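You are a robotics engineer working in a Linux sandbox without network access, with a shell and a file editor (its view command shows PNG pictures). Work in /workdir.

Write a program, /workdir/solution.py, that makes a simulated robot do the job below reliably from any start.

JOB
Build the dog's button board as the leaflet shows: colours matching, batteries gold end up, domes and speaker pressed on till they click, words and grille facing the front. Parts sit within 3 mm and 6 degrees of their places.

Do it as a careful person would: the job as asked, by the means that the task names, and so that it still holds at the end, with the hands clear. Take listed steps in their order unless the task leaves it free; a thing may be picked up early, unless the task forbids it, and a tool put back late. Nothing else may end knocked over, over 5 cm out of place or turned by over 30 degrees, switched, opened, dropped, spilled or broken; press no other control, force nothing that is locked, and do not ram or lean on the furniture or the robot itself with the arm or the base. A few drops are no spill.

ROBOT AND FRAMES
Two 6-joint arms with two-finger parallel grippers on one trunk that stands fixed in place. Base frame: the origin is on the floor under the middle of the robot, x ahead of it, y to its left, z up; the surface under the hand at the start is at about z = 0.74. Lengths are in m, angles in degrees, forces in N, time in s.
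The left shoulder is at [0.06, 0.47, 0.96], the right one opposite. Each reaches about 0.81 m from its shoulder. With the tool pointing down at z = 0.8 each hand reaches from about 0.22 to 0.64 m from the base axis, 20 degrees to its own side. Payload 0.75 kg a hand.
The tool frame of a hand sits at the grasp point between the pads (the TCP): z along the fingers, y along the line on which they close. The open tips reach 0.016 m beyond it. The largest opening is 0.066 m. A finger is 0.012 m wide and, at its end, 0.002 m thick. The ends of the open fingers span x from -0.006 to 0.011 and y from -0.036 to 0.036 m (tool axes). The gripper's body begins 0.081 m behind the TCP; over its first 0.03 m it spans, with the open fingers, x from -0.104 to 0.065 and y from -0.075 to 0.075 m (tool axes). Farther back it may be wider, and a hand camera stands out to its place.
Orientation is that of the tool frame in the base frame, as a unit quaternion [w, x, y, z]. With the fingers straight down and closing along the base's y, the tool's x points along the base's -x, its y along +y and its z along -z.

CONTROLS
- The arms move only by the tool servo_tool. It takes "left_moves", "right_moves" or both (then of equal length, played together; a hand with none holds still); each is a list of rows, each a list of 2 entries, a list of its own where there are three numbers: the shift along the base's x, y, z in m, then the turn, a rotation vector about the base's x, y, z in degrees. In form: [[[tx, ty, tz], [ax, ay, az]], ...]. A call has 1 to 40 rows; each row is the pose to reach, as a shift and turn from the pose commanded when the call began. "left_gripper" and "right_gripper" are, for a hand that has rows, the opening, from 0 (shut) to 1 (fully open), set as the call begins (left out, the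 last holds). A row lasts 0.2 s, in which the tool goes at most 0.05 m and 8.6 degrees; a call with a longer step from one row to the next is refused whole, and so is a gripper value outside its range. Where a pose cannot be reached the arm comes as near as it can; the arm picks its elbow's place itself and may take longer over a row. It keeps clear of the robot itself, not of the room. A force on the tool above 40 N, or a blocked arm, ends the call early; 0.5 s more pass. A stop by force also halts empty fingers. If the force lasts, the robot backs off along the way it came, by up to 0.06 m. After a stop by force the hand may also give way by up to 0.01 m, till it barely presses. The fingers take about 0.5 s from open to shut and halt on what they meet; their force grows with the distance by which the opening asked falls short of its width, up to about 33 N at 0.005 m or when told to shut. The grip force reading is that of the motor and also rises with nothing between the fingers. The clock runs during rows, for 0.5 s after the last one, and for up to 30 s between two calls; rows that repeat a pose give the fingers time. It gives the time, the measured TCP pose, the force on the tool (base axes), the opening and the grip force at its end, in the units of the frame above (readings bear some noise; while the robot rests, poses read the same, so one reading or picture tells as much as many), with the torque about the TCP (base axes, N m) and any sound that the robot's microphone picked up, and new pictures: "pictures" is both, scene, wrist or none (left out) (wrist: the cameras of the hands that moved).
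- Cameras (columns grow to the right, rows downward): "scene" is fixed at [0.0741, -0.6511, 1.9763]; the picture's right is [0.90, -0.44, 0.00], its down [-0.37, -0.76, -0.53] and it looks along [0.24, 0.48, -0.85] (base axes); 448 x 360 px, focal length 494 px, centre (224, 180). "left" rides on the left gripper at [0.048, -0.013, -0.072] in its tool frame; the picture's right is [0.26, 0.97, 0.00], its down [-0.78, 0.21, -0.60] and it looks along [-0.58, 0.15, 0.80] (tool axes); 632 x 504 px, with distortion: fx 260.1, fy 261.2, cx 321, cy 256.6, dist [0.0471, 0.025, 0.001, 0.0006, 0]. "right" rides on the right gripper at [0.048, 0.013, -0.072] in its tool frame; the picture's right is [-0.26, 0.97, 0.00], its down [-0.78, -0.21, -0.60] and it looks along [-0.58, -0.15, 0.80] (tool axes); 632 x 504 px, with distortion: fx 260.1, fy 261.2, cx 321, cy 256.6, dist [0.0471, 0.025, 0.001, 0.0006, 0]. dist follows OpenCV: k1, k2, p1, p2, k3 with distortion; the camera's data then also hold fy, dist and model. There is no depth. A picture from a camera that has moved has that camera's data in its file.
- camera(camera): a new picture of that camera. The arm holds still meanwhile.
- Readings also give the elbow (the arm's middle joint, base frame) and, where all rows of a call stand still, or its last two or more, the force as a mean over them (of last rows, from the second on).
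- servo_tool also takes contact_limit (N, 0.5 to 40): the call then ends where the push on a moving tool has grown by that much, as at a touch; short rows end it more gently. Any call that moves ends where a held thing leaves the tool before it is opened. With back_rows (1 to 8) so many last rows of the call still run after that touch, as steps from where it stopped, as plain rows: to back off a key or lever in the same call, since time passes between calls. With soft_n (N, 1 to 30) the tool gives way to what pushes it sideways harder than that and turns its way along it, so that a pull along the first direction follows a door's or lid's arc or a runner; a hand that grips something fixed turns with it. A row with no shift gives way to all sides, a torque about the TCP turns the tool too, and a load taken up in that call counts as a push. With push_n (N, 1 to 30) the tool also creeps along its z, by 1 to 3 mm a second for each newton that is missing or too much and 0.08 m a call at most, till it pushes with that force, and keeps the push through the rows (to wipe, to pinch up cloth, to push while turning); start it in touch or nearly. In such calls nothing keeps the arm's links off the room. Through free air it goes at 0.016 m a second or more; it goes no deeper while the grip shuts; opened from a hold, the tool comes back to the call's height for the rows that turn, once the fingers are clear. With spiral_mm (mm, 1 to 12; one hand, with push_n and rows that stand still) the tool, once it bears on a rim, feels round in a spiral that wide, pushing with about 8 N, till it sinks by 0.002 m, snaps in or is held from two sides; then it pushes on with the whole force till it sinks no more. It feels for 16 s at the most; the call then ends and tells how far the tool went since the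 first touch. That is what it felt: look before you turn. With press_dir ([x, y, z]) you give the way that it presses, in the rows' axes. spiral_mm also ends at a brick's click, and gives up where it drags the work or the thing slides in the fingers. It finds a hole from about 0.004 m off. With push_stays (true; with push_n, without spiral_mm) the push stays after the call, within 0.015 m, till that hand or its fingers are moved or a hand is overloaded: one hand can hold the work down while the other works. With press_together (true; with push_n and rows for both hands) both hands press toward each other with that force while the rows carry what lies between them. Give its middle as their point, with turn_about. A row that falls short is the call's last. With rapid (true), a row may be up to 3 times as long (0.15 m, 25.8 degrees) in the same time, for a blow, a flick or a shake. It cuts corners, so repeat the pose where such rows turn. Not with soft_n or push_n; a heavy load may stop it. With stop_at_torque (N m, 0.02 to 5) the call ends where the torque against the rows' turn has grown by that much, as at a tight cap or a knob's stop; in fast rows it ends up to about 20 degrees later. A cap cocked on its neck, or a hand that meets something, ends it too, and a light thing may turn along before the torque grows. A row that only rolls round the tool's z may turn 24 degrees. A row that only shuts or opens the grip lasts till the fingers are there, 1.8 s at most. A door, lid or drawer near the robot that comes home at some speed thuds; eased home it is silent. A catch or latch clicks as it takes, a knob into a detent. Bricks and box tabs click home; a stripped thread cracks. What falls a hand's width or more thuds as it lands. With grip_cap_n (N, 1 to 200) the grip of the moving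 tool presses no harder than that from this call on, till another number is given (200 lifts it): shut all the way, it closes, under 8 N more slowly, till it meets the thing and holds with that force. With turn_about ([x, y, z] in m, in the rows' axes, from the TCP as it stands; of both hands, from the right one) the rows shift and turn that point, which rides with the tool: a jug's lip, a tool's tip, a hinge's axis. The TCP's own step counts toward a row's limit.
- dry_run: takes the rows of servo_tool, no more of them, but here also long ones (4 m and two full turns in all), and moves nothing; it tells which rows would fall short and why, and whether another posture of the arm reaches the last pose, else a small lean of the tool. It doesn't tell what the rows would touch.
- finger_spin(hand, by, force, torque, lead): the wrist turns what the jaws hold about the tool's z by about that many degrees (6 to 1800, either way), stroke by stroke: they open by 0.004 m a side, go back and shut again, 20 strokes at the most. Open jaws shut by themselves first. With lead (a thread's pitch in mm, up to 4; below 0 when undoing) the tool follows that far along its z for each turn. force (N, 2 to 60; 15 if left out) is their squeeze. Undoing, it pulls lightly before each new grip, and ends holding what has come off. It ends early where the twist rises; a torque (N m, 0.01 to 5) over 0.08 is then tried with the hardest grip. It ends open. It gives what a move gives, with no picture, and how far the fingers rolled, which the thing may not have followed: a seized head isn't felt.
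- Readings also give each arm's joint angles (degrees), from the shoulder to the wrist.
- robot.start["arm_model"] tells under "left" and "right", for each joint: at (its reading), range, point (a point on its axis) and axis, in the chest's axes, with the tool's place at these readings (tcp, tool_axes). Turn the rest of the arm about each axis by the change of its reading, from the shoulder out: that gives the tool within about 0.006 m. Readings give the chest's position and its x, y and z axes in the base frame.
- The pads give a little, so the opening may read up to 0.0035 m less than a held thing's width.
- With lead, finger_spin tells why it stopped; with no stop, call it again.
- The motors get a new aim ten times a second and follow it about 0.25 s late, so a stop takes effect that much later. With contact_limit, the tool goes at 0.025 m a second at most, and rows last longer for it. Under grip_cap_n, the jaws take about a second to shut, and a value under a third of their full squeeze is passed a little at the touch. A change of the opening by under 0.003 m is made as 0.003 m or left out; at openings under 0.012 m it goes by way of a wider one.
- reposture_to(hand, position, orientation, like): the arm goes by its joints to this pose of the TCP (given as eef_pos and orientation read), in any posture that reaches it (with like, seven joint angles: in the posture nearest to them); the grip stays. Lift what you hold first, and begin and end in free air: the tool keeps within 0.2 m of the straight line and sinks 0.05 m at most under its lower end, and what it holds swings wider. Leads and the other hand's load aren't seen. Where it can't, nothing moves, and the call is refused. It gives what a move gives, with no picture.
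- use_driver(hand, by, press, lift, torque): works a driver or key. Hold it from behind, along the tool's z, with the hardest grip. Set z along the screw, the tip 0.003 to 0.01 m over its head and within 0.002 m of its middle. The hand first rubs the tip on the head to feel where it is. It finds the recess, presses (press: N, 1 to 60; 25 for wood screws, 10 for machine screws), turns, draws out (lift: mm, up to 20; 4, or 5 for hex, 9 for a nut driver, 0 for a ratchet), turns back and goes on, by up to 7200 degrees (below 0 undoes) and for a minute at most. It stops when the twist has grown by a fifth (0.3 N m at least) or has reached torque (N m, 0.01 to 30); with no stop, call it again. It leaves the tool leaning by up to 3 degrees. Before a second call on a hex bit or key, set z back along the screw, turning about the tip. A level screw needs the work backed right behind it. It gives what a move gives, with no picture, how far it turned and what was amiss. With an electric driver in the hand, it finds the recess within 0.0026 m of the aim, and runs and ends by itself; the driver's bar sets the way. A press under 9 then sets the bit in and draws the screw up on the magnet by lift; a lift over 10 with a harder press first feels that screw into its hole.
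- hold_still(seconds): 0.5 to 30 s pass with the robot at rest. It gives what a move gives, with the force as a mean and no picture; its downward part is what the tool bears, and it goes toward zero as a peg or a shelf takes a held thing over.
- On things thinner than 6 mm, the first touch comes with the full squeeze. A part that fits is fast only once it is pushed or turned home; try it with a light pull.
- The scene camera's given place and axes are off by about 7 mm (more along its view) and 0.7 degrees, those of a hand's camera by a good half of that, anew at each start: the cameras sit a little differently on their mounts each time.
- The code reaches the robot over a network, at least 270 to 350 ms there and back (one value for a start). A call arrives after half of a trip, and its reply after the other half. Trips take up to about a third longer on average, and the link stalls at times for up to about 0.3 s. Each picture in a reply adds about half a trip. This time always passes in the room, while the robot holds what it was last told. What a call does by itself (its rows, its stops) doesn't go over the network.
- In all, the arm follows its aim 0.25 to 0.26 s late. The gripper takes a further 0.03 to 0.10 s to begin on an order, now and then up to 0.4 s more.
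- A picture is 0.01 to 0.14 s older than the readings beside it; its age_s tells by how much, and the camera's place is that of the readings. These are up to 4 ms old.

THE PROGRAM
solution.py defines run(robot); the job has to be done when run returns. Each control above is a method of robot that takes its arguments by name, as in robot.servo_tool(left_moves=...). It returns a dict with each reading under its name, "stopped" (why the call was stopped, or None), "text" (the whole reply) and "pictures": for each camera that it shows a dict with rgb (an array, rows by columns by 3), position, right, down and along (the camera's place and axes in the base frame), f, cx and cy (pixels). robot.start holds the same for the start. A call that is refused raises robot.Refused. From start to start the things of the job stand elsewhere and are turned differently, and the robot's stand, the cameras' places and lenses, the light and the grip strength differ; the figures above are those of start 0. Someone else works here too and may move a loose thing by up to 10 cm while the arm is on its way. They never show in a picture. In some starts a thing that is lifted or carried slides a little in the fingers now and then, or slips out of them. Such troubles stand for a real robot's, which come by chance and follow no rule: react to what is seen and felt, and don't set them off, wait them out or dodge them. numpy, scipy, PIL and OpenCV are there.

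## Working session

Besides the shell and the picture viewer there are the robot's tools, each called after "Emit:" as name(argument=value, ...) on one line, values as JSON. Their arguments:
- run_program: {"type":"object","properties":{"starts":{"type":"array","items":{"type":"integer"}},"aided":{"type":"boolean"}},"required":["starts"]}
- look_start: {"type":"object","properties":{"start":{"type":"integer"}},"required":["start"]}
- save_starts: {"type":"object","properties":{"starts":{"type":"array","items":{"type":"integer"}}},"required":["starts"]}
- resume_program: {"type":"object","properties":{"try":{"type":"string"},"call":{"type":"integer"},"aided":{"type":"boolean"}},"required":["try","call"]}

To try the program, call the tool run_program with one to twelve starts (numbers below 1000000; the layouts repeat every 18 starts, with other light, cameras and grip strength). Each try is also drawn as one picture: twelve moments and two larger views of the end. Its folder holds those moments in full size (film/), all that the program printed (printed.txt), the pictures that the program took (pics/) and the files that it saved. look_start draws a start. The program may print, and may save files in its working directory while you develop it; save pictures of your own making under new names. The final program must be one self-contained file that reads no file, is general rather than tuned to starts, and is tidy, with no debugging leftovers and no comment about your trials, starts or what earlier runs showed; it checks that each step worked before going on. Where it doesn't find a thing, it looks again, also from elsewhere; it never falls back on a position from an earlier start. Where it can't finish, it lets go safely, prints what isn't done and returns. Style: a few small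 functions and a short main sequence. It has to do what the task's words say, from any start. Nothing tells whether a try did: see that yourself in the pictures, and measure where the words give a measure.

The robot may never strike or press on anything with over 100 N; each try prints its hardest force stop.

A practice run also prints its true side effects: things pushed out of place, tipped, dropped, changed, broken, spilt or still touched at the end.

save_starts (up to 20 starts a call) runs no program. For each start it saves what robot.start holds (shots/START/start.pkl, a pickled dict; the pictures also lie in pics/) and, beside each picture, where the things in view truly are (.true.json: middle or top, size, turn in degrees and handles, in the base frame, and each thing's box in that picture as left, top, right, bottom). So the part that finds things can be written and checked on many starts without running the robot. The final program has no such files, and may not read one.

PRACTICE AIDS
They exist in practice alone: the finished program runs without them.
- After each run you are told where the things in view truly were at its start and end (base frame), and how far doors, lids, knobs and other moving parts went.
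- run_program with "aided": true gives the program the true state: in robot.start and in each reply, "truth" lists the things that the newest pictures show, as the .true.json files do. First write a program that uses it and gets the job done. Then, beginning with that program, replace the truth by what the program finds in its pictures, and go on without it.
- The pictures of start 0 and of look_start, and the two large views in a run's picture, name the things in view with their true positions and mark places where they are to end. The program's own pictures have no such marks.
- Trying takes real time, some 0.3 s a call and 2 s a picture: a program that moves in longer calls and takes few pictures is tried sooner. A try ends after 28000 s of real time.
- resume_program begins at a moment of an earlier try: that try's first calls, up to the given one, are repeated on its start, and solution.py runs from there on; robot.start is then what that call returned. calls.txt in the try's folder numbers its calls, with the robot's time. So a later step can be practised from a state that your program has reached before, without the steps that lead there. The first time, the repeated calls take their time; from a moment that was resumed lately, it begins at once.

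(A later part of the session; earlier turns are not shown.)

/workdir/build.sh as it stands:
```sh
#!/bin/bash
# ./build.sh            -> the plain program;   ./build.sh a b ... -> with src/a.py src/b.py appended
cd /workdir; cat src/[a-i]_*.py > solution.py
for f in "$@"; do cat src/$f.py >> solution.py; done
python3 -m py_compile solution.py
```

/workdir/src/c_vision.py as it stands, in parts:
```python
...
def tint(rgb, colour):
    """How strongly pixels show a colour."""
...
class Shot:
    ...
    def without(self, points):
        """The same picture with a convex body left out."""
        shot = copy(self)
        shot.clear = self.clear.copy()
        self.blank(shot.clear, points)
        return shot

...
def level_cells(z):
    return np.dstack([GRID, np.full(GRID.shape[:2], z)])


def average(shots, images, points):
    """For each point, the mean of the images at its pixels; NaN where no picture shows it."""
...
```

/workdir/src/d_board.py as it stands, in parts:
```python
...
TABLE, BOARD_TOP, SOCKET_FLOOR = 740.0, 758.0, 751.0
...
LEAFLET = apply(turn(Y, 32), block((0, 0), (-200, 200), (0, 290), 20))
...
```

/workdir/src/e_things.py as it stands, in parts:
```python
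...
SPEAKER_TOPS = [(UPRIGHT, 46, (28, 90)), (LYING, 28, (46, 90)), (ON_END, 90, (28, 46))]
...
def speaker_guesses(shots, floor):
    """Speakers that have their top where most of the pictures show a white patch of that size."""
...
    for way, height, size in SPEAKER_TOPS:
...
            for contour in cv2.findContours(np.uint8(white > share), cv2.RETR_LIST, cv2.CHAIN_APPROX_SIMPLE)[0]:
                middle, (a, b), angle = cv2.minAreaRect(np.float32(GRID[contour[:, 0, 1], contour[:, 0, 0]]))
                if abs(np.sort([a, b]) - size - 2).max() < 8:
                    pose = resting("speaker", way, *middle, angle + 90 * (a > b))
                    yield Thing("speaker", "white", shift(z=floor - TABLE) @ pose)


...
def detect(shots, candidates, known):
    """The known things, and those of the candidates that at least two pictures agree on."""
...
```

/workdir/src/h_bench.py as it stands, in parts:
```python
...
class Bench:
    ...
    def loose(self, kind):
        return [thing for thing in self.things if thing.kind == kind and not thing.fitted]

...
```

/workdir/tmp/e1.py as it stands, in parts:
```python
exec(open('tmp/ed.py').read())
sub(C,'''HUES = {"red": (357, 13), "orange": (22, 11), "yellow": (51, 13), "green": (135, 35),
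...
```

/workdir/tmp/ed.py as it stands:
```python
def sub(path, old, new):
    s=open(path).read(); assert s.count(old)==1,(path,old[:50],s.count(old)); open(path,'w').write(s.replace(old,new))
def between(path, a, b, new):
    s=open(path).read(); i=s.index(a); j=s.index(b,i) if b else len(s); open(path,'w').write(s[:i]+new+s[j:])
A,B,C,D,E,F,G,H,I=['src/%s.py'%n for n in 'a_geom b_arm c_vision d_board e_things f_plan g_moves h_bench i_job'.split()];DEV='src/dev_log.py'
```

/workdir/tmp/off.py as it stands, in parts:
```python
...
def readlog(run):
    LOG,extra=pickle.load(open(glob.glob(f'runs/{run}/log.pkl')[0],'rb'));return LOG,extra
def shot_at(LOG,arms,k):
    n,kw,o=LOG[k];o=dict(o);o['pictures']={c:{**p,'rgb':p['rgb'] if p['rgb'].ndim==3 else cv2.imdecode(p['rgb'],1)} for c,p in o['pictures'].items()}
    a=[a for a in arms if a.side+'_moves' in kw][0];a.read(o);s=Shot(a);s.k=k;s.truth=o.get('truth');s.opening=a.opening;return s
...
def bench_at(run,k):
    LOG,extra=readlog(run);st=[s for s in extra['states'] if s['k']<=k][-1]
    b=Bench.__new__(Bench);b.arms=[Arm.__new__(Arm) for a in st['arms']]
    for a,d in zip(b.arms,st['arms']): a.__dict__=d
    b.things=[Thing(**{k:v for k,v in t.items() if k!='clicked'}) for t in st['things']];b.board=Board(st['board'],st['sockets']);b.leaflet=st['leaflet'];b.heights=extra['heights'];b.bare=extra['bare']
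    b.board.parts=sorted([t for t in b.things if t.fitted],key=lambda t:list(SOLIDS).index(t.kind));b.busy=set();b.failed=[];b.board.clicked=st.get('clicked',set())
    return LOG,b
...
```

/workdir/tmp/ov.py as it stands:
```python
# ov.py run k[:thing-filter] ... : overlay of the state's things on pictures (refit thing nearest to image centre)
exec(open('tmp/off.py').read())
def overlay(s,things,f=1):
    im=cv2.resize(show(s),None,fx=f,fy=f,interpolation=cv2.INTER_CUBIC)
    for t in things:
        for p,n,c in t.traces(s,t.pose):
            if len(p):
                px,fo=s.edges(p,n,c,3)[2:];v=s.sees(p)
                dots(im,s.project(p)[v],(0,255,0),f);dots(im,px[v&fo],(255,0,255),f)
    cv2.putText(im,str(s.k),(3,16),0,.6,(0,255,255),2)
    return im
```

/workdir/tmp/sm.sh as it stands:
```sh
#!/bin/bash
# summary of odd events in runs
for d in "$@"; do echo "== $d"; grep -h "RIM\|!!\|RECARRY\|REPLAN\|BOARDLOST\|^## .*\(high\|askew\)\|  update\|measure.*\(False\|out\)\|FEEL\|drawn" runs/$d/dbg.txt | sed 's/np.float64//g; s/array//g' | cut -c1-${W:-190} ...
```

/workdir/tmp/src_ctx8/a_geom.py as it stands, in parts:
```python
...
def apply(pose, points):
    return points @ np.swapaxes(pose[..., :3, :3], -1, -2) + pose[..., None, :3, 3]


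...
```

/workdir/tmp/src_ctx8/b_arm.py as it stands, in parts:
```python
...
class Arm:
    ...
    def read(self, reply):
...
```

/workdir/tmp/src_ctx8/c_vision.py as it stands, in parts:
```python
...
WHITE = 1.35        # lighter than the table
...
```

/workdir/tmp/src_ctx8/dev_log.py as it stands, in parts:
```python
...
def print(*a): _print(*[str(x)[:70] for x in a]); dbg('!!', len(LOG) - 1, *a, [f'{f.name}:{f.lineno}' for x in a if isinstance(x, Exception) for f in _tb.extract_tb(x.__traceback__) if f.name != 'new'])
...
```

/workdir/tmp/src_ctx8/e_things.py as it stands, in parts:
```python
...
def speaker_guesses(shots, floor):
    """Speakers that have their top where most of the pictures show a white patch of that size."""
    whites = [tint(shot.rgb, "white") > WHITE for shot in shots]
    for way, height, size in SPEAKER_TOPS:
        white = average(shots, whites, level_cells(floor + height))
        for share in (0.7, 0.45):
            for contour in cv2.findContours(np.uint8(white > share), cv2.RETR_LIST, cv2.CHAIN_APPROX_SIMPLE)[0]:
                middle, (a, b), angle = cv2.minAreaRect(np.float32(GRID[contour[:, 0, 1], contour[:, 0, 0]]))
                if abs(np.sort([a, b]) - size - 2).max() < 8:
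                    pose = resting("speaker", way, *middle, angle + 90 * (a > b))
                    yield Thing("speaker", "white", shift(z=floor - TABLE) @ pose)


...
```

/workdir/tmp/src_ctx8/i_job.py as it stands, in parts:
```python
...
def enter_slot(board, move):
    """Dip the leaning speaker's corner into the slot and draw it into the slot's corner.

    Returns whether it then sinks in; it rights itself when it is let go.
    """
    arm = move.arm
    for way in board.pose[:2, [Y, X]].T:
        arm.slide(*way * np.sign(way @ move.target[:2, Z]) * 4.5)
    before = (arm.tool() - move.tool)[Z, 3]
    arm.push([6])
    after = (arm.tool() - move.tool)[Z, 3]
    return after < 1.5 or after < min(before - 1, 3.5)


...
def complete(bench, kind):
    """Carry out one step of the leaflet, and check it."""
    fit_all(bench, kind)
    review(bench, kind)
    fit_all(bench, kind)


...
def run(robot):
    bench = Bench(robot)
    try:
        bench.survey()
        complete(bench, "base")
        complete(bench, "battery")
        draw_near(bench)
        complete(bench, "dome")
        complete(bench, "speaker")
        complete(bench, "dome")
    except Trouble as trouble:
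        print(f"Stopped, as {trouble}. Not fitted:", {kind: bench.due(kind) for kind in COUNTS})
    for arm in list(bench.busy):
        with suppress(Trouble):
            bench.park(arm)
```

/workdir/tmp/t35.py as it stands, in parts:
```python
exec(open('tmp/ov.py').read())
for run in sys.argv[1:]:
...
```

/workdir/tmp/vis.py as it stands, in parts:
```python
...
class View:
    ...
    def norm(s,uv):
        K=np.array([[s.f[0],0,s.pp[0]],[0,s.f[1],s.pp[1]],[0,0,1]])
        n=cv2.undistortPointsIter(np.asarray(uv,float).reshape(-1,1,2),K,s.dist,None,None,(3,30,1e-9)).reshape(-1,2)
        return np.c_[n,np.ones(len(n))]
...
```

View /workdir/tmp/a.png

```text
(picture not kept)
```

```bash
cd /workdir; cat > tmp/e2.py <<'E'
exec(open('tmp/ed.py').read())
sub(E,'''    whites = [tint(shot.rgb, "white") > WHITE for shot in shots]
    for way, height, size in SPEAKER_TOPS:
        white = average(shots, whites, level_cells(floor + height))
        for share in (0.7, 0.45):''','''    lights = [np.clip((tint(shot.rgb, "white") - WHITE) / 0.4 + 0.3, 0, 1) for shot in shots]
    for way, height, size in SPEAKER_TOPS:
        white = average(shots, lights, level_cells(floor + height))
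        for share in (0.9, 0.7, 0.45):''')
E
python3 tmp/e2.py; cat > tmp/t38.py <<'E'
exec(open('tmp/ov.py').read())
for run in sys.argv[1:]:
    LOG,extra=readlog(run);k0=extra['states'][0]['k'];LOG,b=bench_at(run,k0)
    S=[shot_at(LOG,b.arms,k).without(apply(b.leaflet,LEAFLET)) for k in range(1,min(k0,77)) if LOG[k][2].get('pictures')][1:]
    G=list(speaker_guesses(S,TABLE));T=detect(S,[replace(g) for g in G],[])
    print(run,len(G),sum(norm(g.middle-T[0].middle)<6 for g in G) if T else None,[t.middle for t in T],[t.middle for t in b.loose('speaker')],flush=True)
E
echo 018_start0 018_start10 018_start2 018_start7 020_start2 022_start12 025_start4 025_start13 025_start15 025_start16 026_start15 026_start16 026_start3 026_start5 | xargs -n 7 -P 2 python3 tmp/t38.py; grep -h -B6 -A1 "RIM.*speaker\|PUT.*speaker" runs/02[3-6]*/dbg.txt | grep "slide\|push\|RIM\|PUT\|descend" | sed 's/descend \([0-9]*\) \(\w*\) J3 \([0-9.]*\).*\(\[[^]]*\]\) rot/descend \1 \2 J3 \3 \4 rot/' | cut -c1-150 | tail -100
```

```text
018_start0 3 3 [array([ 344.6, -275.6,  754. ])] [array([ 344.8, -275.6,  754. ])]
025_start13 6 3 [array([ 342.5, -167. ,  754. ])] [array([ 342.5, -167.1,  754. ])]
018_start10 7 3 [array([ 338.3, -191.9,  763. ])] [array([ 338.2, -191.7,  763. ])]
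025_start15 4 3 [array([ 309.8, -115.7,  763. ])] []
018_start2 3 3 [array([ 337.6, -108.8,  754. ])] [array([ 337.6, -109. ,  754. ])]
025_start16 4 2 [array([ 351.4, -178. ,  763. ])] [array([ 351.2, -178.2,  763. ])]
018_start7 3 3 [array([339.8, -60.3, 763. ])] [array([339.8, -60.3, 763. ])]
026_start15 3 3 [array([ 310.1, -115.9,  763. ])] [array([ 310.1, -115.9,  763. ])]
020_start2 3 3 [array([ 336.9, -109. ,  754. ])] [array([ 336.8, -109. ,  754. ])]
026_start16 6 2 [array([ 351.4, -178.2,  763. ])] [array([ 351.4, -178.3,  763. ])]
022_start12 7 3 [array([340. , -76.6, 763. ])] [array([340. , -76.6, 763. ])]
026_start3 7 2 [array([ 258.1, -110.7,  763. ])] [array([ 257.8, -110.7,  763. ])]
025_start4 4 3 [array([ 406.3, -114.5,  763. ])] [array([ 406.4, -114.5,  763. ])]
026_start5 4 3 [array([236.8, -79.3, 763. ])] [array([237. , -79.1, 763. ])]
    PUT 213 white speaker {} [-2.1 -2.8 -1.5] [-0.7  1.   0.7]
    descend 255 True J3 58.0 [-0.2  0.5 -2.4] rot [-0.7  0.1  0.3] Fz 6.3 open 27.2
    slide 256 [ 0.2 -4.5] [ 2.7  0.2 -2.6  0.6 -1.2 -0.3] [0.8 5.7 6.8]
    slide 257 [-4.5 -0.2] [-2.3 -1.3 -0.7 -0.5  1.1  0.5] [4.3 0.9 1.5]
    push 258 [6] went [-1.3  2.3 -3.6] [-0.1  0.3  0.9] Fz [10.0, 7.9] F [10.7  1.4 10. ] 
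    PUT 259 white speaker {} [-0.6  2.1 -2.4] [-0.7  0.3  1.5]
    descend 298 True J3 56.0 [ 0.4  1.1 -1.8] rot [-0.3 -0.6  0.2] Fz 4.4 open 27.2
    slide 299 [ 0.2 -4.5] [ 0.2  0.2 -0.8  0.4 -0.2  0.2] [-8.2  7.4  5.5]
    slide 300 [-4.5 -0.2] [-1.8  0.3 -0.7 -0.3  1.5  0.8] [-9.8  6.3  3.2]
    push 301 [6] went [-1.9  0.4 -5.4] [ 0.  -0.   0.2] Fz [8.6, 3.1] F [17.1  1.4  8.6] 
    PUT 302 white speaker {} [-3.1  1.1 -1.8] [-0.1  0.7  1.4]
    descend 341 True J3 60.0 [-0.   0.  -1.8] rot [-0.2 -0.3 -0.2] Fz 1.9 open 27.2
    slide 342 [ 0.2 -4.5] [ 0.9 -2.1 -1.3  0.3 -0.7  0.2] [2.6 0.3 2.4]
    slide 343 [-4.5 -0.2] [-1.8  0.7 -0.6 -0.4  1.1  0.2] [1.4 0.9 2.1]
    push 344 [6] went [-0.1  0.8 -1.5] [-0.2 -0.1  0.1] Fz [10.4, 4.0] F [14.5  1.1 10.4] 
    PUT 345 white speaker {} [-0.2 -0.9  1.8] [-0.5 -0.   0.3]
    descend 383 True J3 62.0 [-0.1  0.7 -2.6] rot [ 0.3 -0.4 -0.2] Fz 1.9 open 27.2
    slide 384 [ 0.3 -4.5] [ 1.4 -3.  -0.4  0.2 -1.   0.2] [ 3.2 -0.2  0.8]
    slide 385 [-4.5 -0.3] [-3.6 -0.2 -1.3 -0.5  1.3  0. ] [ 5.6 -2.2  0. ]
    push 386 [6] went [-0.3  0.9 -1.9] [-0.2 -0.3  0.3] Fz [9.2, 6.0] F [16.   1.2  9.2] 
    PUT 387 white speaker {} [-0.8 -2.3  0.8] [-0.1 -0.4  0.3]
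    descend 429 True J3 64.0 [ 1.3  1.4 -2.4] rot [-0.5 -0.9  0.1] Fz 8.2 open 27.0
    slide 430 [ 0.3 -4.5] [ 0.8  0.  -1.5  0.3 -0.1  0.3] [-8.4  9.4 14.4]
    slide 431 [-4.5 -0.3] [-0.1 -0.1  0.2 -0.2  0.3  0.4] [1.6 2.9 6.3]
    push 432 [6] went [-0.7 -0.3 -0.2] [ 0.   0.1 -0.2] Fz [9.6, 6.1] F [4.1 0.3 9.6] 
    PUT 433 white speaker {} [1.3 1.4 3.2] [-0.4 -0.5  0.6]
    descend 844 True J3 107.0 [0.3 0.1 0.1] rot [0.1 0.1 0.4] Fz 2.5 open 59.5
    descend 860 False J3 134.0 [ 1.5 -0.6 -1.4] rot [ 0.7 -1.4  0.4] Fz 14.7 open 45.0
    PUT 860 white speaker {} [ 1.5 -0.6 -1.4] [ 0.7 -1.4  0.4]
    descend 877 True J3 108.0 [-0.7  0.5 -1. ] rot [ 0.2 -0.   0.2] Fz 2.7 open 41.8
    descend 892 False J3 110.0 [ 2.1  0.9 -0.2] rot [ 0.9 -0.4 -0.4] Fz 18.5 open 27.0
    PUT 892 white speaker {} [ 2.1  0.9 -0.2] [ 0.9 -0.4 -0.4]
    descend 922 True J3 50.0 [-0.4 -0.2 -2.6] rot [-0.2  0.2 -0.2] Fz 1.7 open 27.0
    slide 923 [ 0.2 -4.5] [ 1.1 -3.  -1.1  0.2 -1.3  0. ] [ 3.4 -0.6  2.3]
    slide 924 [-4.5 -0.2] [-2.4  0.3 -0.3 -0.4  1.2  0.3] [ 3.3 -0.2  1.2]
    push 925 [6] went [-0.3  0.7 -0.9] [0.  0.2 0.5] Fz [8.7, 6.0] F [ 2.8 -0.7  8.7] 
    RIM 926 white speaker {} [-0.  -2.4  2.1] [-0.3  0.3  0.6]
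    descend 938 True J3 48.0 [ 0.5 -0.  -3.7] rot [-0.2  0.  -0.2] Fz 2.4 open 27.0
    slide 939 [ 0.2 -4.5] [ 0.4 -2.3 -1.7  0.  -0.8  0. ] [3.1 1.4 6.2]
    slide 940 [-4.5 -0.2] [-2.1  0.5 -0.6 -0.3  0.9  0. ] [-1.1  2.4  0.6]
    push 941 [6] went [-0.4  0.7 -1.5] [ 0.2 -0.2  0.1] Fz [9.0, 3.9] F [10.2  0.   9. ] 
    PUT 942 white speaker {} [-0.2 -1.8 -0.6] [-0.2 -0.  -0.1]
    descend 939 True J3 50.0 [-0.3  0.3 -1.9] rot [-0.2 -0.1  0.1] Fz 0.8 open 27.2
    slide 940 [-0.2  4.5] [-1.3  0.4 -2.1 -0.2  0.4 -0.4] [ 6.5 -3.8  0.6]
    slide 941 [-4.5 -0.2] [-1.2  1.7  0.4 -0.7  1.   0.4] [ 5.1 -3.  -1.1]
    push 942 [6] went [-1.3  1.1 -3.2] [0.  0.4 0.6] Fz [11.1, 8.2] F [15.8  2.4 11.1] 
    PUT 943 white speaker {} [-4.7  2.   0.1] [-1.1  1.7  0.7]
    descend 870 True J3 64.0 [ 0.5  0.2 -2.5] rot [-0.  -0.1 -0. ] Fz 2.1 open 27.2
    slide 871 [-0.2 -4.5] [-1.  -3.4 -2.6  0.3 -1.   0. ] [ 4.3 -0.7  1.6]
    slide 872 [-4.5  0.2] [-1.1  0.6 -0.1 -0.6  0.8 -0. ] [-0.2  1.2  1.2]
    push 873 [6] went [-0.2  0.1 -0.1] [-0.2 -0.2 -0.2] Fz [10.0, 5.8] F [ 9.  -0.7 10. ] 
    RIM 874 white speaker {} [ 0.3 -3.1  1.8] [-0.5 -0.5 -0.2]
    descend 885 True J3 65.0 [ 0.  -0.5 -2.7] rot [-0.4 -0.2  0.2] Fz 1.6 open 27.2
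    slide 886 [-0.2 -4.5] [-1.2 -2.6 -2.4  0.7 -0.5 -0. ] [-4.4  3.6  3.7]
    slide 887 [-4.5  0.2] [-0.1  0.7  1.2 -0.7  0.9  0.1] [-2.1  4.2  1.9]
    push 888 [6] went [-0.2  0.3 -0.2] [-0.1  0.1  0.3] Fz [8.9, 4.2] F [ 1.6 -1.   8.9] 
    RIM 889 white speaker {} [-0.1 -2.5  3. ] [-0.5  0.3  0.6]
    descend 900 True J3 64.0 [-0.2 -0.5 -2.9] rot [-0.1 -0.1 -0.2] Fz 1.6 open 27.2
    slide 901 [-0.2 -4.5] [-0.7 -1.8 -1.9  0.5 -0.5  0.2] [-5.9  4.9  4.5]
    slide 902 [-4.5  0.2] [ 0.1  0.   0.4 -0.7  0.5  0.1] [ 2.8 -1.3  1.1]
    push 903 [6] went [ 0.   0.2 -0.2] [-0.1 -0.1  0.2] Fz [9.9, 5.7] F [ 6.3 -0.1  9.9] 
    RIM 904 white speaker {} [ 0.4 -2.2  2.4] [-0.4 -0.1  0.2]
    descend 915 True J3 64.0 [ 0.1 -0.  -2.3] rot [-0.  -0.1  0. ] Fz 1.2 open 27.2
    slide 916 [-0.2 -4.5] [-1.8 -3.2 -2.3  0.5 -0.5 -0. ] [-1.4  2.6  1.2]
    slide 917 [-4.5  0.2] [ 0.1  0.6 -1.  -0.7  0.4 -0.4] [ 1.4  0.7 -1. ]
    push 918 [6] went [-0.7  0.8 -1.9] [-0.1 -0.1  0.1] Fz [9.2, 4.1] F [9.5 0.8 9.2] 
    PUT 919 white speaker {} [-0.4 -2.4 -0.5] [-0.4 -0.4 -0.3]
    descend 879 True J3 62.0 [ 0.1  0.1 -1.5] rot [-0.3 -0.4 -0. ] Fz 2.0 open 27.2
    slide 880 [-0.  -4.5] [-0.  -2.7 -0.9  0.  -1.  -0.3] [0.1 3.3 3.5]
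    slide 881 [-4.5  0. ] [-2.8  0.2 -0.4 -0.2  2.2  0.8] [-6.6  3.4  2.9]
    push 882 [6] went [-0.8  0.1 -0.6] [0.1 0.4 0.3] Fz [9.4, 6.0] F [6.5 0.4 9.4] 
    RIM 883 white speaker {} [-1.7 -3.5  3.6] [-0.4  1.1  0.7]
    descend 894 True J3 63.0 [-1.2 -0.3 -4.3] rot [-0.4  0.   0. ] Fz 2.4 open 27.2
    slide 895 [-0.  -4.5] [ 1.  -0.5 -0.3  0.2 -0.6 -0.1] [-7.9  8.6  4.5]
    slide 896 [-4.5  0. ] [-1.1  0.2 -0.1 -0.2  1.1  0.4] [0.4 1.2 0.7]
    push 897 [6] went [-0.6  0.4 -2. ] [ 0.3 -0.2  0.1] Fz [8.3, 7.2] F [ 5.5 -0.8  8.3] 
    PUT 898 white speaker {} [-1.7 -0.2  0.4] [-0.2  0.3  0.5]
    descend 911 True J3 75.0 [-0.5  0.6 -3.7] rot [ 0.1 -0.1 -0.1] Fz 1.5 open 27.2
    slide 912 [ 0.1 -4.5] [-1.  -3.4 -0.6 -0.6 -0.1  0. ] [-1.8  2.2  2.3]
    slide 913 [-4.5 -0.1] [-0.8  0.1 -0.7  0.3 -0.2  0.5] [0.5 2.7 2.7]
    push 914 [6] went [-0.1  0.3 -0.5] [-0.  -0.2  0.2] Fz [13.0, 6.7] F [10.1 -0.6 13. ] 
    RIM 915 white speaker {} [ 0.2 -3.   1.5] [-0.2 -0.5  0.6]
    descend 926 True J3 75.0 [-0.7 -0.7 -3.4] rot [-0.3  0.3  0. ] Fz 1.4 open 27.0
    slide 927 [ 0.1 -4.5] [-0.1 -2.3 -1.  -0.4 -0.2 -0. ] [-0.8  3.1  4.4]
    slide 928 [-4.5 -0.1] [-0.8 -0.1 -0.7  0.3 -0.2  0.6] [2.  2.2 2.5]
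    push 929 [6] went [-0.   0.1 -0.3] [ 0.  -0.1  0.3] Fz [11.8, 6.9] F [ 8.8  0.6 11.8] 
    RIM 930 white speaker {} [ 0.1 -3.   1.6] [-0.4 -0.2  0.9]
    descend 941 True J3 75.0 [-0.2  0.1 -3.1] rot [-0.  -0.2  0.1] Fz 1.8 open 27.0
    slide 942 [ 0.1 -4.5] [-0.3 -2.4 -1.8 -0.5 -0.2 -0.1] [-2.2  1.9  1.3]
    slide 943 [-4.5 -0.1] [-1.2 -0.6 -1.   0.5 -0.1  0.3] [ 6.9 -3.5  6.1]
    push 944 [6] went [-0.3  0.  -0.3] [-0.1 -0.2  0.1] Fz [8.5, 6.5] F [3.4 0.2 8.5] 
    PUT 945 white speaker {} [ 0.3 -3.1  0.9] [-0.1 -0.7  0.4]
    descend 859 True J3 101.0 [-0.4 -0.1  0.4] rot [-0.2 -0.   0.2] Fz 2.9 open 42.0
    descend 875 False J3 84.0 [ 1.  -0.7 -0.9] rot [ 0.5 -0.4  0.2] Fz 19.9 open 27.2
    PUT 875 white speaker {} [ 1.  -0.7 -0.9] [ 0.5 -0.4  0.2]
    descend 907 True J3 68.0 [-0.3  0.3 -2.5] rot [ 0.  -0.1 -0. ] Fz 1.3 open 27.2
    slide 908 [ 0.  -4.5] [-0.1 -2.6 -2.2 -0.4 -0.2 -0.1] [-3.   2.1  2. ]
    slide 909 [-4.5 -0. ] [-2.  -0.8 -0.7  0.4 -0.3  0.2] [ 4.5 -2.5  2.6]
    push 910 [6] went [-0.2  0.2 -0.3] [-0.1 -0.2 -0. ] Fz [12.9, 5.5] F [11.2 -0.5 12.9] 
    PUT 911 white speaker {} [ 0.  -3.5  1.3] [-0.1 -0.9  0.1]
```

```bash
cd /workdir; cat > tmp/e3.py <<'E'
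exec(open('tmp/ed.py').read())
sub(I,'return after < 1.5 or','return after < 2.3 or')
sub(I,'''        complete(bench, "speaker")
        complete(bench, "dome")
''','''        complete(bench, "speaker")
        complete(bench, "dome")
        for name in set(bench.board.pressed) - bench.board.clicked - {"gold battery"}:
            print(f"The {name} was pressed hard, but no click was heard.")
''')
E
python3 tmp/e3.py; ./build.sh dev_log
```

```text
(no output)
```

Emit:
run_program(starts=[6,8,9,11,14,17], aided=true)

```text
start 6: the program ran to its end; ended at 1584 s after 966 calls; force stops 0; side effects: none; picture: runs/027_start6/film.png
truly, at the start (base frame, m): button board middle [0.52, 0.14, 0.749], turned -90.0 degrees; red button base middle [0.589, 0.492, 0.75], turned 53.0 degrees; short battery middle [0.339, 0.352, 0.753], turned 48.0 degrees; yellow button base middle [0.413, 0.339, 0.75], turned 179.0 degrees; short battery middle [0.323, 0.291, 0.753], turned -139.0 degrees; blue button base middle [0.606, 0.413, 0.75], turned -90.0 degrees; short battery middle [0.391, 0.082, 0.753], turned -73.0 degrees; green button base middle [0.725, 0.413, 0.75], turned -59.0 degrees; short battery middle [0.358, -0.144, 0.753], turned -179.0 degrees; orange button base middle [0.572, 0.33, 0.75], turned 44.0 degrees; short battery middle [0.492, 0.301, 0.753], turned -32.0 degrees; purple button base middle [0.448, 0.432, 0.75], turned -109.0 degrees; short battery middle [0.325, 0.012, 0.753], turned 34.0 degrees; red dome middle [0.42, -0.164, 0.751], turned -84.0 degrees; yellow dome middle [0.644, -0.169, 0.751], turned -120.0 degrees; blue dome middle [0.428, -0.029, 0.751], turned -91.0 degrees
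truly, at the end (base frame, m): button board middle [0.518, 0.141, 0.749], turned -89.0 degrees; red button base middle [0.534, 0.219, 0.761], turned -36.0 degrees; yellow button base middle [0.535, 0.141, 0.761], turned 161.0 degrees; blue button base middle [0.537, 0.063, 0.761], turned -119.0 degrees; green button base middle [0.457, 0.218, 0.761], turned 87.0 degrees; orange button base middle [0.457, 0.14, 0.761], turned 13.0 degrees; purple button base middle [0.458, 0.062, 0.761], turned -151.0 degrees; red dome middle [0.534, 0.219, 0.778], turned -89.0 degrees; yellow dome middle [0.535, 0.141, 0.778], turned -89.0 degrees; blue dome middle [0.537, 0.063, 0.778], turned -89.0 degrees; green dome middle [0.457, 0.218, 0.778], turned -91.0 degrees; orange dome middle [0.457, 0.14, 0.778], turned -90.0 degrees; purple dome middle [0.458, 0.062, 0.778], turned -87.0 degrees; little speaker middle [0.596, 0.142, 0.774], turned -89.0 degrees; forked post middle [0.475, 0.557, 0.796], turned -92.0 degrees; forked post middle [0.475, 0.617, 0.796], turned -84.0 degrees
the gold battery is not where it was
fitted [6, 6, 6, 1] calls 967

start 8: the program ran to its end; ended at 1448 s after 910 calls; force stops 0; side effects: none; picture: runs/027_start8/film.png
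truly, at the start (base frame, m): button board middle [0.511, 0.136, 0.749], turned -89.0 degrees; red button base middle [0.597, 0.492, 0.75], turned -16.0 degrees; short battery middle [0.306, 0.249, 0.753], turned -69.0 degrees; yellow button base middle [0.443, 0.319, 0.75], turned -5.0 degrees; short battery middle [0.352, 0.438, 0.753], turned -32.0 degrees; blue button base middle [0.596, 0.404, 0.75], turned -78.0 degrees; short battery middle [0.317, 0.03, 0.753], turned 38.0 degrees; green button base middle [0.575, 0.319, 0.75], turned -47.0 degrees; short battery middle [0.504, 0.321, 0.753], turned 60.0 degrees; orange button base middle [0.491, 0.446, 0.75], turned -106.0 degrees; short battery middle [0.317, 0.12, 0.753], turned -69.0 degrees; purple button base middle [0.721, 0.419, 0.75], turned -14.0 degrees; short battery middle [0.368, -0.241, 0.753], turned 151.0 degrees; red dome middle [0.42, -0.158, 0.751], turned -71.0 degrees; yellow dome middle [0.65, -0.144, 0.751], turned -131.0 degrees; blue dome middle [0.43, -0.045, 0.751], turned -72.0 degrees
truly, at the end (base frame, m): button board middle [0.51, 0.136, 0.749], turned -89.0 degrees; red button base middle [0.527, 0.215, 0.761], turned -15.0 degrees; yellow button base middle [0.529, 0.136, 0.761], turned -22.0 degrees; blue button base middle [0.529, 0.059, 0.761], turned -117.0 degrees; green button base middle [0.449, 0.213, 0.761], turned -65.0 degrees; orange button base middle [0.449, 0.136, 0.761], turned -145.0 degrees; purple button base middle [0.451, 0.057, 0.761], turned -26.0 degrees; red dome middle [0.527, 0.215, 0.778], turned -88.0 degrees; yellow dome middle [0.529, 0.136, 0.778], turned -89.0 degrees; blue dome middle [0.529, 0.059, 0.778], turned -90.0 degrees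; green dome middle [0.449, 0.213, 0.778], turned -89.0 degrees; orange dome middle [0.449, 0.136, 0.778], turned -87.0 degrees; purple dome middle [0.451, 0.057, 0.778], turned -89.0 degrees; little speaker middle [0.588, 0.137, 0.774], turned -89.0 degrees; forked post middle [0.475, 0.557, 0.796], turned -92.0 degrees; forked post middle [0.475, 0.617, 0.796], turned -84.0 degrees
fitted [6, 6, 6, 1] calls 911

start 9: the program ran to its end; ended at 1630 s after 997 calls; force stops 0; side effects: none; picture: runs/027_start9/film.png
truly, at the start (base frame, m): button board middle [0.57, 0.09, 0.749], turned -90.0 degrees; red button base middle [0.577, 0.274, 0.75], turned -86.0 degrees; short battery middle [0.38, 0.253, 0.753], turned -163.0 degrees; yellow button base middle [0.485, 0.336, 0.75], turned -148.0 degrees; short battery middle [0.371, 0.076, 0.753], turned 18.0 degrees; blue button base middle [0.773, 0.381, 0.75], turned -81.0 degrees; short battery middle [0.352, 0.167, 0.753], turned 76.0 degrees; green button base middle [0.456, 0.447, 0.75], turned 162.0 degrees; short battery middle [0.385, 0.292, 0.753], turned -123.0 degrees; orange button base middle [0.615, 0.356, 0.75], turned -66.0 degrees; short battery middle [0.423, -0.27, 0.753], turned 122.0 degrees; purple button base middle [0.383, 0.357, 0.75], turned 50.0 degrees; short battery middle [0.508, 0.264, 0.753], turned -52.0 degrees; red dome middle [0.486, -0.183, 0.751], turned -70.0 degrees; yellow dome middle [0.693, -0.195, 0.751], turned -146.0 degrees; blue dome middle [0.479, -0.102, 0.751], turned -80.0 degrees
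truly, at the end (base frame, m): button board middle [0.548, 0.107, 0.749], turned -86.0 degrees; red button base middle [0.561, 0.187, 0.761], turned -94.0 degrees; yellow button base middle [0.567, 0.108, 0.761], turned -163.0 degrees; blue button base middle [0.572, 0.031, 0.761], turned -116.0 degrees; green button base middle [0.483, 0.181, 0.761], turned 130.0 degrees; orange button base middle [0.488, 0.102, 0.761], turned -92.0 degrees; purple button base middle [0.494, 0.024, 0.761], turned 53.0 degrees; red dome middle [0.561, 0.187, 0.778], turned -86.0 degrees; yellow dome middle [0.567, 0.108, 0.778], turned -85.0 degrees; blue dome middle [0.572, 0.031, 0.778], turned -85.0 degrees; green dome middle [0.483, 0.181, 0.778], turned -87.0 degrees; orange dome middle [0.488, 0.102, 0.778], turned -86.0 degrees; purple dome middle [0.494, 0.024, 0.778], turned -86.0 degrees; little speaker middle [0.626, 0.112, 0.774], turned -86.0 degrees; forked post middle [0.525, 0.508, 0.796], turned -92.0 degrees; forked post middle [0.525, 0.568, 0.796], turned -84.0 degrees
the gold battery is not where it was
fitted [6, 6, 6, 1] calls 998

start 11: the program ran to its end; ended at 1423 s after 868 calls; force stops 0; side effects: none; picture: runs/027_start11/film.png
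truly, at the start (base frame, m): button board middle [0.466, -0.005, 0.749], turned -89.0 degrees; red button base middle [0.52, 0.201, 0.75], turned -97.0 degrees; short battery middle [0.311, 0.231, 0.753], turned 154.0 degrees; yellow button base middle [0.436, 0.225, 0.75], turned -83.0 degrees; short battery middle [0.309, 0.175, 0.753], turned 123.0 degrees; blue button base middle [0.559, 0.291, 0.75], turned 102.0 degrees; short battery middle [0.262, -0.123, 0.753], turned 126.0 degrees; green button base middle [0.648, 0.279, 0.75], turned -107.0 degrees; short battery middle [0.357, 0.151, 0.753], turned -102.0 degrees; orange button base middle [0.47, 0.349, 0.75], turned 88.0 degrees; short battery middle [0.253, -0.264, 0.753], turned -83.0 degrees; purple button base middle [0.364, 0.353, 0.75], turned 84.0 degrees; short battery middle [0.27, 0.035, 0.753], turned 82.0 degrees; red dome middle [0.372, -0.293, 0.751], turned -79.0 degrees; yellow dome middle [0.619, -0.307, 0.751], turned -108.0 degrees; blue dome middle [0.374, -0.209, 0.751], turned 7.0 degrees
truly, at the end (base frame, m): button board middle [0.461, -0.009, 0.749], turned -91.0 degrees; red button base middle [0.481, 0.068, 0.761], turned -109.0 degrees; yellow button base middle [0.479, -0.01, 0.761], turned -105.0 degrees; blue button base middle [0.478, -0.088, 0.761], turned 53.0 degrees; green button base middle [0.403, 0.069, 0.761], turned -129.0 degrees; orange button base middle [0.401, -0.009, 0.761], turned -153.0 degrees; purple button base middle [0.4, -0.087, 0.761], turned -27.0 degrees; red dome middle [0.481, 0.068, 0.778], turned -93.0 degrees; yellow dome middle [0.479, -0.01, 0.778], turned -92.0 degrees; blue dome middle [0.478, -0.088, 0.778], turned -92.0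 degrees; green dome middle [0.403, 0.069, 0.778], turned -90.0 degrees; orange dome middle [0.401, -0.009, 0.778], turned -90.0 degrees; purple dome middle [0.4, -0.087, 0.778], turned -92.0 degrees; little speaker middle [0.539, -0.011, 0.774], turned -91.0 degrees; forked post middle [0.425, 0.467, 0.796], turned -84.0 degrees; forked post middle [0.425, 0.407, 0.796], turned -92.0 degrees
fitted [6, 6, 6, 1] calls 869

start 14: the program ran to its end; ended at 1327 s after 855 calls; force stops 0; side effects: none; picture: runs/027_start14/film.png
truly, at the start (base frame, m): button board middle [0.459, 0.088, 0.749], turned -89.0 degrees; red button base middle [0.502, 0.282, 0.75], turned 15.0 degrees; short battery middle [0.371, 0.287, 0.753], turned -58.0 degrees; yellow button base middle [0.293, 0.292, 0.75], turned 116.0 degrees; short battery middle [0.409, 0.296, 0.753], turned 87.0 degrees; blue button base middle [0.625, 0.408, 0.75], turned -55.0 degrees; short battery middle [0.428, 0.248, 0.753], turned 163.0 degrees; green button base middle [0.517, 0.448, 0.75], turned 175.0 degrees; short battery middle [0.288, -0.186, 0.753], turned -19.0 degrees; orange button base middle [0.492, 0.362, 0.75], turned -90.0 degrees; short battery middle [0.265, 0.196, 0.753], turned 168.0 degrees; purple button base middle [0.356, 0.419, 0.75], turned 120.0 degrees; short battery middle [0.279, 0.045, 0.753], turned -31.0 degrees; red dome middle [0.383, -0.182, 0.751], turned -83.0 degrees; yellow dome middle [0.601, -0.189, 0.751], turned -134.0 degrees; blue dome middle [0.374, -0.098, 0.751], turned -79.0 degrees
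truly, at the end (base frame, m): button board middle [0.458, 0.087, 0.749], turned -89.0 degrees; red button base middle [0.474, 0.166, 0.761], turned -3.0 degrees; yellow button base middle [0.475, 0.088, 0.761], turned 119.0 degrees; blue button base middle [0.477, 0.009, 0.761], turned -104.0 degrees; green button base middle [0.396, 0.163, 0.761], turned -145.0 degrees; orange button base middle [0.398, 0.085, 0.761], turned -120.0 degrees; purple button base middle [0.399, 0.007, 0.761], turned 60.0 degrees; red dome middle [0.474, 0.166, 0.778], turned -89.0 degrees; yellow dome middle [0.475, 0.088, 0.778], turned -87.0 degrees; blue dome middle [0.477, 0.009, 0.778], turned -88.0 degrees; green dome middle [0.396, 0.163, 0.778], turned -88.0 degrees; orange dome middle [0.398, 0.085, 0.778], turned -91.0 degrees; purple dome middle [0.399, 0.007, 0.778], turned -89.0 degrees; little speaker middle [0.536, 0.089, 0.774], turned -89.0 degrees; forked post middle [0.425, 0.507, 0.796], turned -92.0 degrees; forked post middle [0.425, 0.567, 0.796], turned -84.0 degrees
fitted [6, 6, 6, 1] calls 856

start 17: the program ran to its end; ended at 1369 s after 822 calls; force stops 0; side effects: none; picture: runs/027_start17/film.png
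truly, at the start (base frame, m): button board middle [0.42, 0.04, 0.749], turned -90.0 degrees; red button base middle [0.491, 0.216, 0.75], turned 8.0 degrees; short battery middle [0.291, 0.212, 0.753], turned 129.0 degrees; yellow button base middle [0.337, 0.314, 0.75], turned 150.0 degrees; blue button base middle [0.355, 0.399, 0.75], turned 89.0 degrees; short battery middle [0.331, 0.208, 0.753], turned -160.0 degrees; green button base middle [0.456, 0.357, 0.75], turned 134.0 degrees; short battery middle [0.234, 0.208, 0.753], turned 153.0 degrees; orange button base middle [0.413, 0.222, 0.75], turned -76.0 degrees; short battery middle [0.318, -0.124, 0.753], turned 115.0 degrees; purple button base middle [0.542, 0.364, 0.75], turned -87.0 degrees; short battery middle [0.278, -0.294, 0.753], turned 159.0 degrees; red dome middle [0.341, -0.261, 0.751], turned -92.0 degrees; yellow dome middle [0.556, -0.251, 0.751], turned -120.0 degrees; blue dome middle [0.317, -0.185, 0.751], turned -94.0 degrees; green dome middle [0.422, -0.252, 0.751], turned -57.0 degrees
truly, at the end (base frame, m): button board middle [0.42, 0.04, 0.749], turned -90.0 degrees; red button base middle [0.437, 0.118, 0.761], turned -2.0 degrees; yellow button base middle [0.437, 0.04, 0.761], turned 131.0 degrees; blue button base middle [0.437, -0.038, 0.761], turned -112.0 degrees; green button base middle [0.36, 0.119, 0.761], turned 125.0 degrees; orange button base middle [0.359, 0.039, 0.761], turned -95.0 degrees; purple button base middle [0.359, -0.038, 0.761], turned -138.0 degrees; red dome middle [0.437, 0.118, 0.778], turned -90.0 degrees; yellow dome middle [0.437, 0.04, 0.778], turned -91.0 degrees; blue dome middle [0.437, -0.038, 0.778], turned -90.0 degrees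; green dome middle [0.36, 0.119, 0.778], turned -90.0 degrees; orange dome middle [0.359, 0.039, 0.778], turned -90.0 degrees; purple dome middle [0.359, -0.038, 0.778], turned -90.0 degrees; little speaker middle [0.498, 0.04, 0.774], turned -90.0 degrees; forked post middle [0.375, 0.458, 0.796], turned -92.0 degrees; forked post middle [0.375, 0.518, 0.796], turned -84.0 degrees
fitted [6, 6, 6, 1] calls 823
```

```bash
cd /workdir; tmp/sm.sh 027_start6 027_start8 027_start9 027_start11 027_start14 027_start17; for d in runs/027*; do echo $d $(grep -c "heard.*\(snap\|click\)" $d/dbg.txt); grep "heard" $d/dbg.txt | grep -v "snap\|click" | head -5; done
```

```text
== 027_start6
  update 74 34 [6, 6, 6, 1] [] cpu 84
    RECARRY 91
    measure 292 blue base True [-0.6  0.8 -1.5  1.2  3.8  0. ] out true [539.  62. 761.] [-120.0] board [520. 140. 749.] [-90.0]
!! 382 the gold battery is not where it was ['fit_all:1595', 'advance:1546', 'transfer:1474', 'pick:1336']
  update 393 4 [6, 6, 6, 1] [] cpu 103
## drawn 546 [522.8 138.3 739.8] [0. 0. 0. 0. 0. 0.]
## 793 orange dome askew left (464,137) az-36 t-3 J3 68 -> (464,137) az-40 t0 J3 71 FINAL 1.7 lean 0.0 cpu 121
## 935 white speaker high left (596,172) az-88 t18 J3 48 -> (594,173) az-89 t17 J3 56 FINAL 3.3 lean 9.0 cpu 124
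== 027_start8
  update 74 34 [6, 6, 6, 1] [] cpu 78
## drawn 505 [505.6 136.6 739.7] [0. 0. 0. 0. 0. 0.]
    measure 575 yellow dome True [-0.4 -0.2  2.2  0.6  4.8  0. ] out true [529. 136. 778.] [-89.0] board [511. 136. 749.] [-89.0]
## 878 white speaker high left (583,169) az-89 t19 J3 51 -> (578,170) az-89 t17 J3 62 FINAL 3.4 lean 9.0 cpu 113
== 027_start9
  update 74 34 [6, 6, 6, 1] [] cpu 80
!! 474 the gold battery is not where it was ['fit_all:1595', 'advance:1546', 'transfer:1474', 'pick:1336']
  update 485 4 [6, 6, 6, 1] [] cpu 101
    RIM 512 gold battery {} [ 0.7  0.4 13.5] [-0.5 -0.7 -0.1]
## drawn 567 [567.4  95.4 739.7] [-16.3  13.6   0.    0.    0.    3.6]
## 967 white speaker high left (622,156) az95 t-39 J3 41 -> (619,156) az94 t-37 J3 54 FINAL 5.4 lean 9.0 cpu 120
== 027_start11
  update 76 34 [6, 6, 6, 1] [] cpu 77
    measure 519 gold battery False [ 0.  0.  0.  0.  0. -0.] None true [483.  -5. 768.] [145.0] board [466.  -5. 749.] [-89.0]
## drawn 527 [460.5  -4.9 739.9] [0. 0. 0. 0. 0. 0.]
    RIM 784 white speaker {} [-5.3 -1.   4. ] [ 1.2  2.2 -0.1]
    RIM 799 white speaker {} [-5.7 -1.5  3.2] [1.1 2.4 0.1]
    RIM 814 white speaker {} [-6.2 -1.5  3.2] [ 0.8  2.6 -0.1]
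## 836 white speaker high right (533,-46) az89 t30 J3 51 -> (530,-46) az89 t27 J3 59 FINAL 3.7 lean 9.0 cpu 103
== 027_start14
  update 74 34 [6, 6, 6, 1] [] cpu 84
## drawn 504 [454.3  89.  739.8] [0. 0. 0. 0. 0. 0.]
## 826 white speaker high left (532,118) az-89 t10 J3 54 -> (527,118) az-89 t7 J3 61 FINAL 3.0 lean 9.0 cpu 114
== 027_start17
  update 76 34 [6, 6, 6, 1] [] cpu 76
    measure 513 gold battery True [ 3.5  1.1 -0.3  1.  -6.3  0. ] out true [359.  41. 768.] [113.0] board [420.  40. 749.] [-90.0]
    measure 522 gold battery False [0. 0. 0. 0. 0. 0.] None true [437.  41. 768.] [-168.0] board [420.  40. 749.] [-90.0]
## drawn 530 [420.4  40.3 739.8] [0. 0. 0. 0. 0. 0.]
## 790 white speaker high left (498,70) az-90 t10 J3 49 -> (494,70) az-90 t7 J3 59 FINAL 3.0 lean 9.0 cpu 103
runs/027_start11 7
runs/027_start14 7
runs/027_start17 7
runs/027_start6 7
runs/027_start8 7
runs/027_start9 7
```

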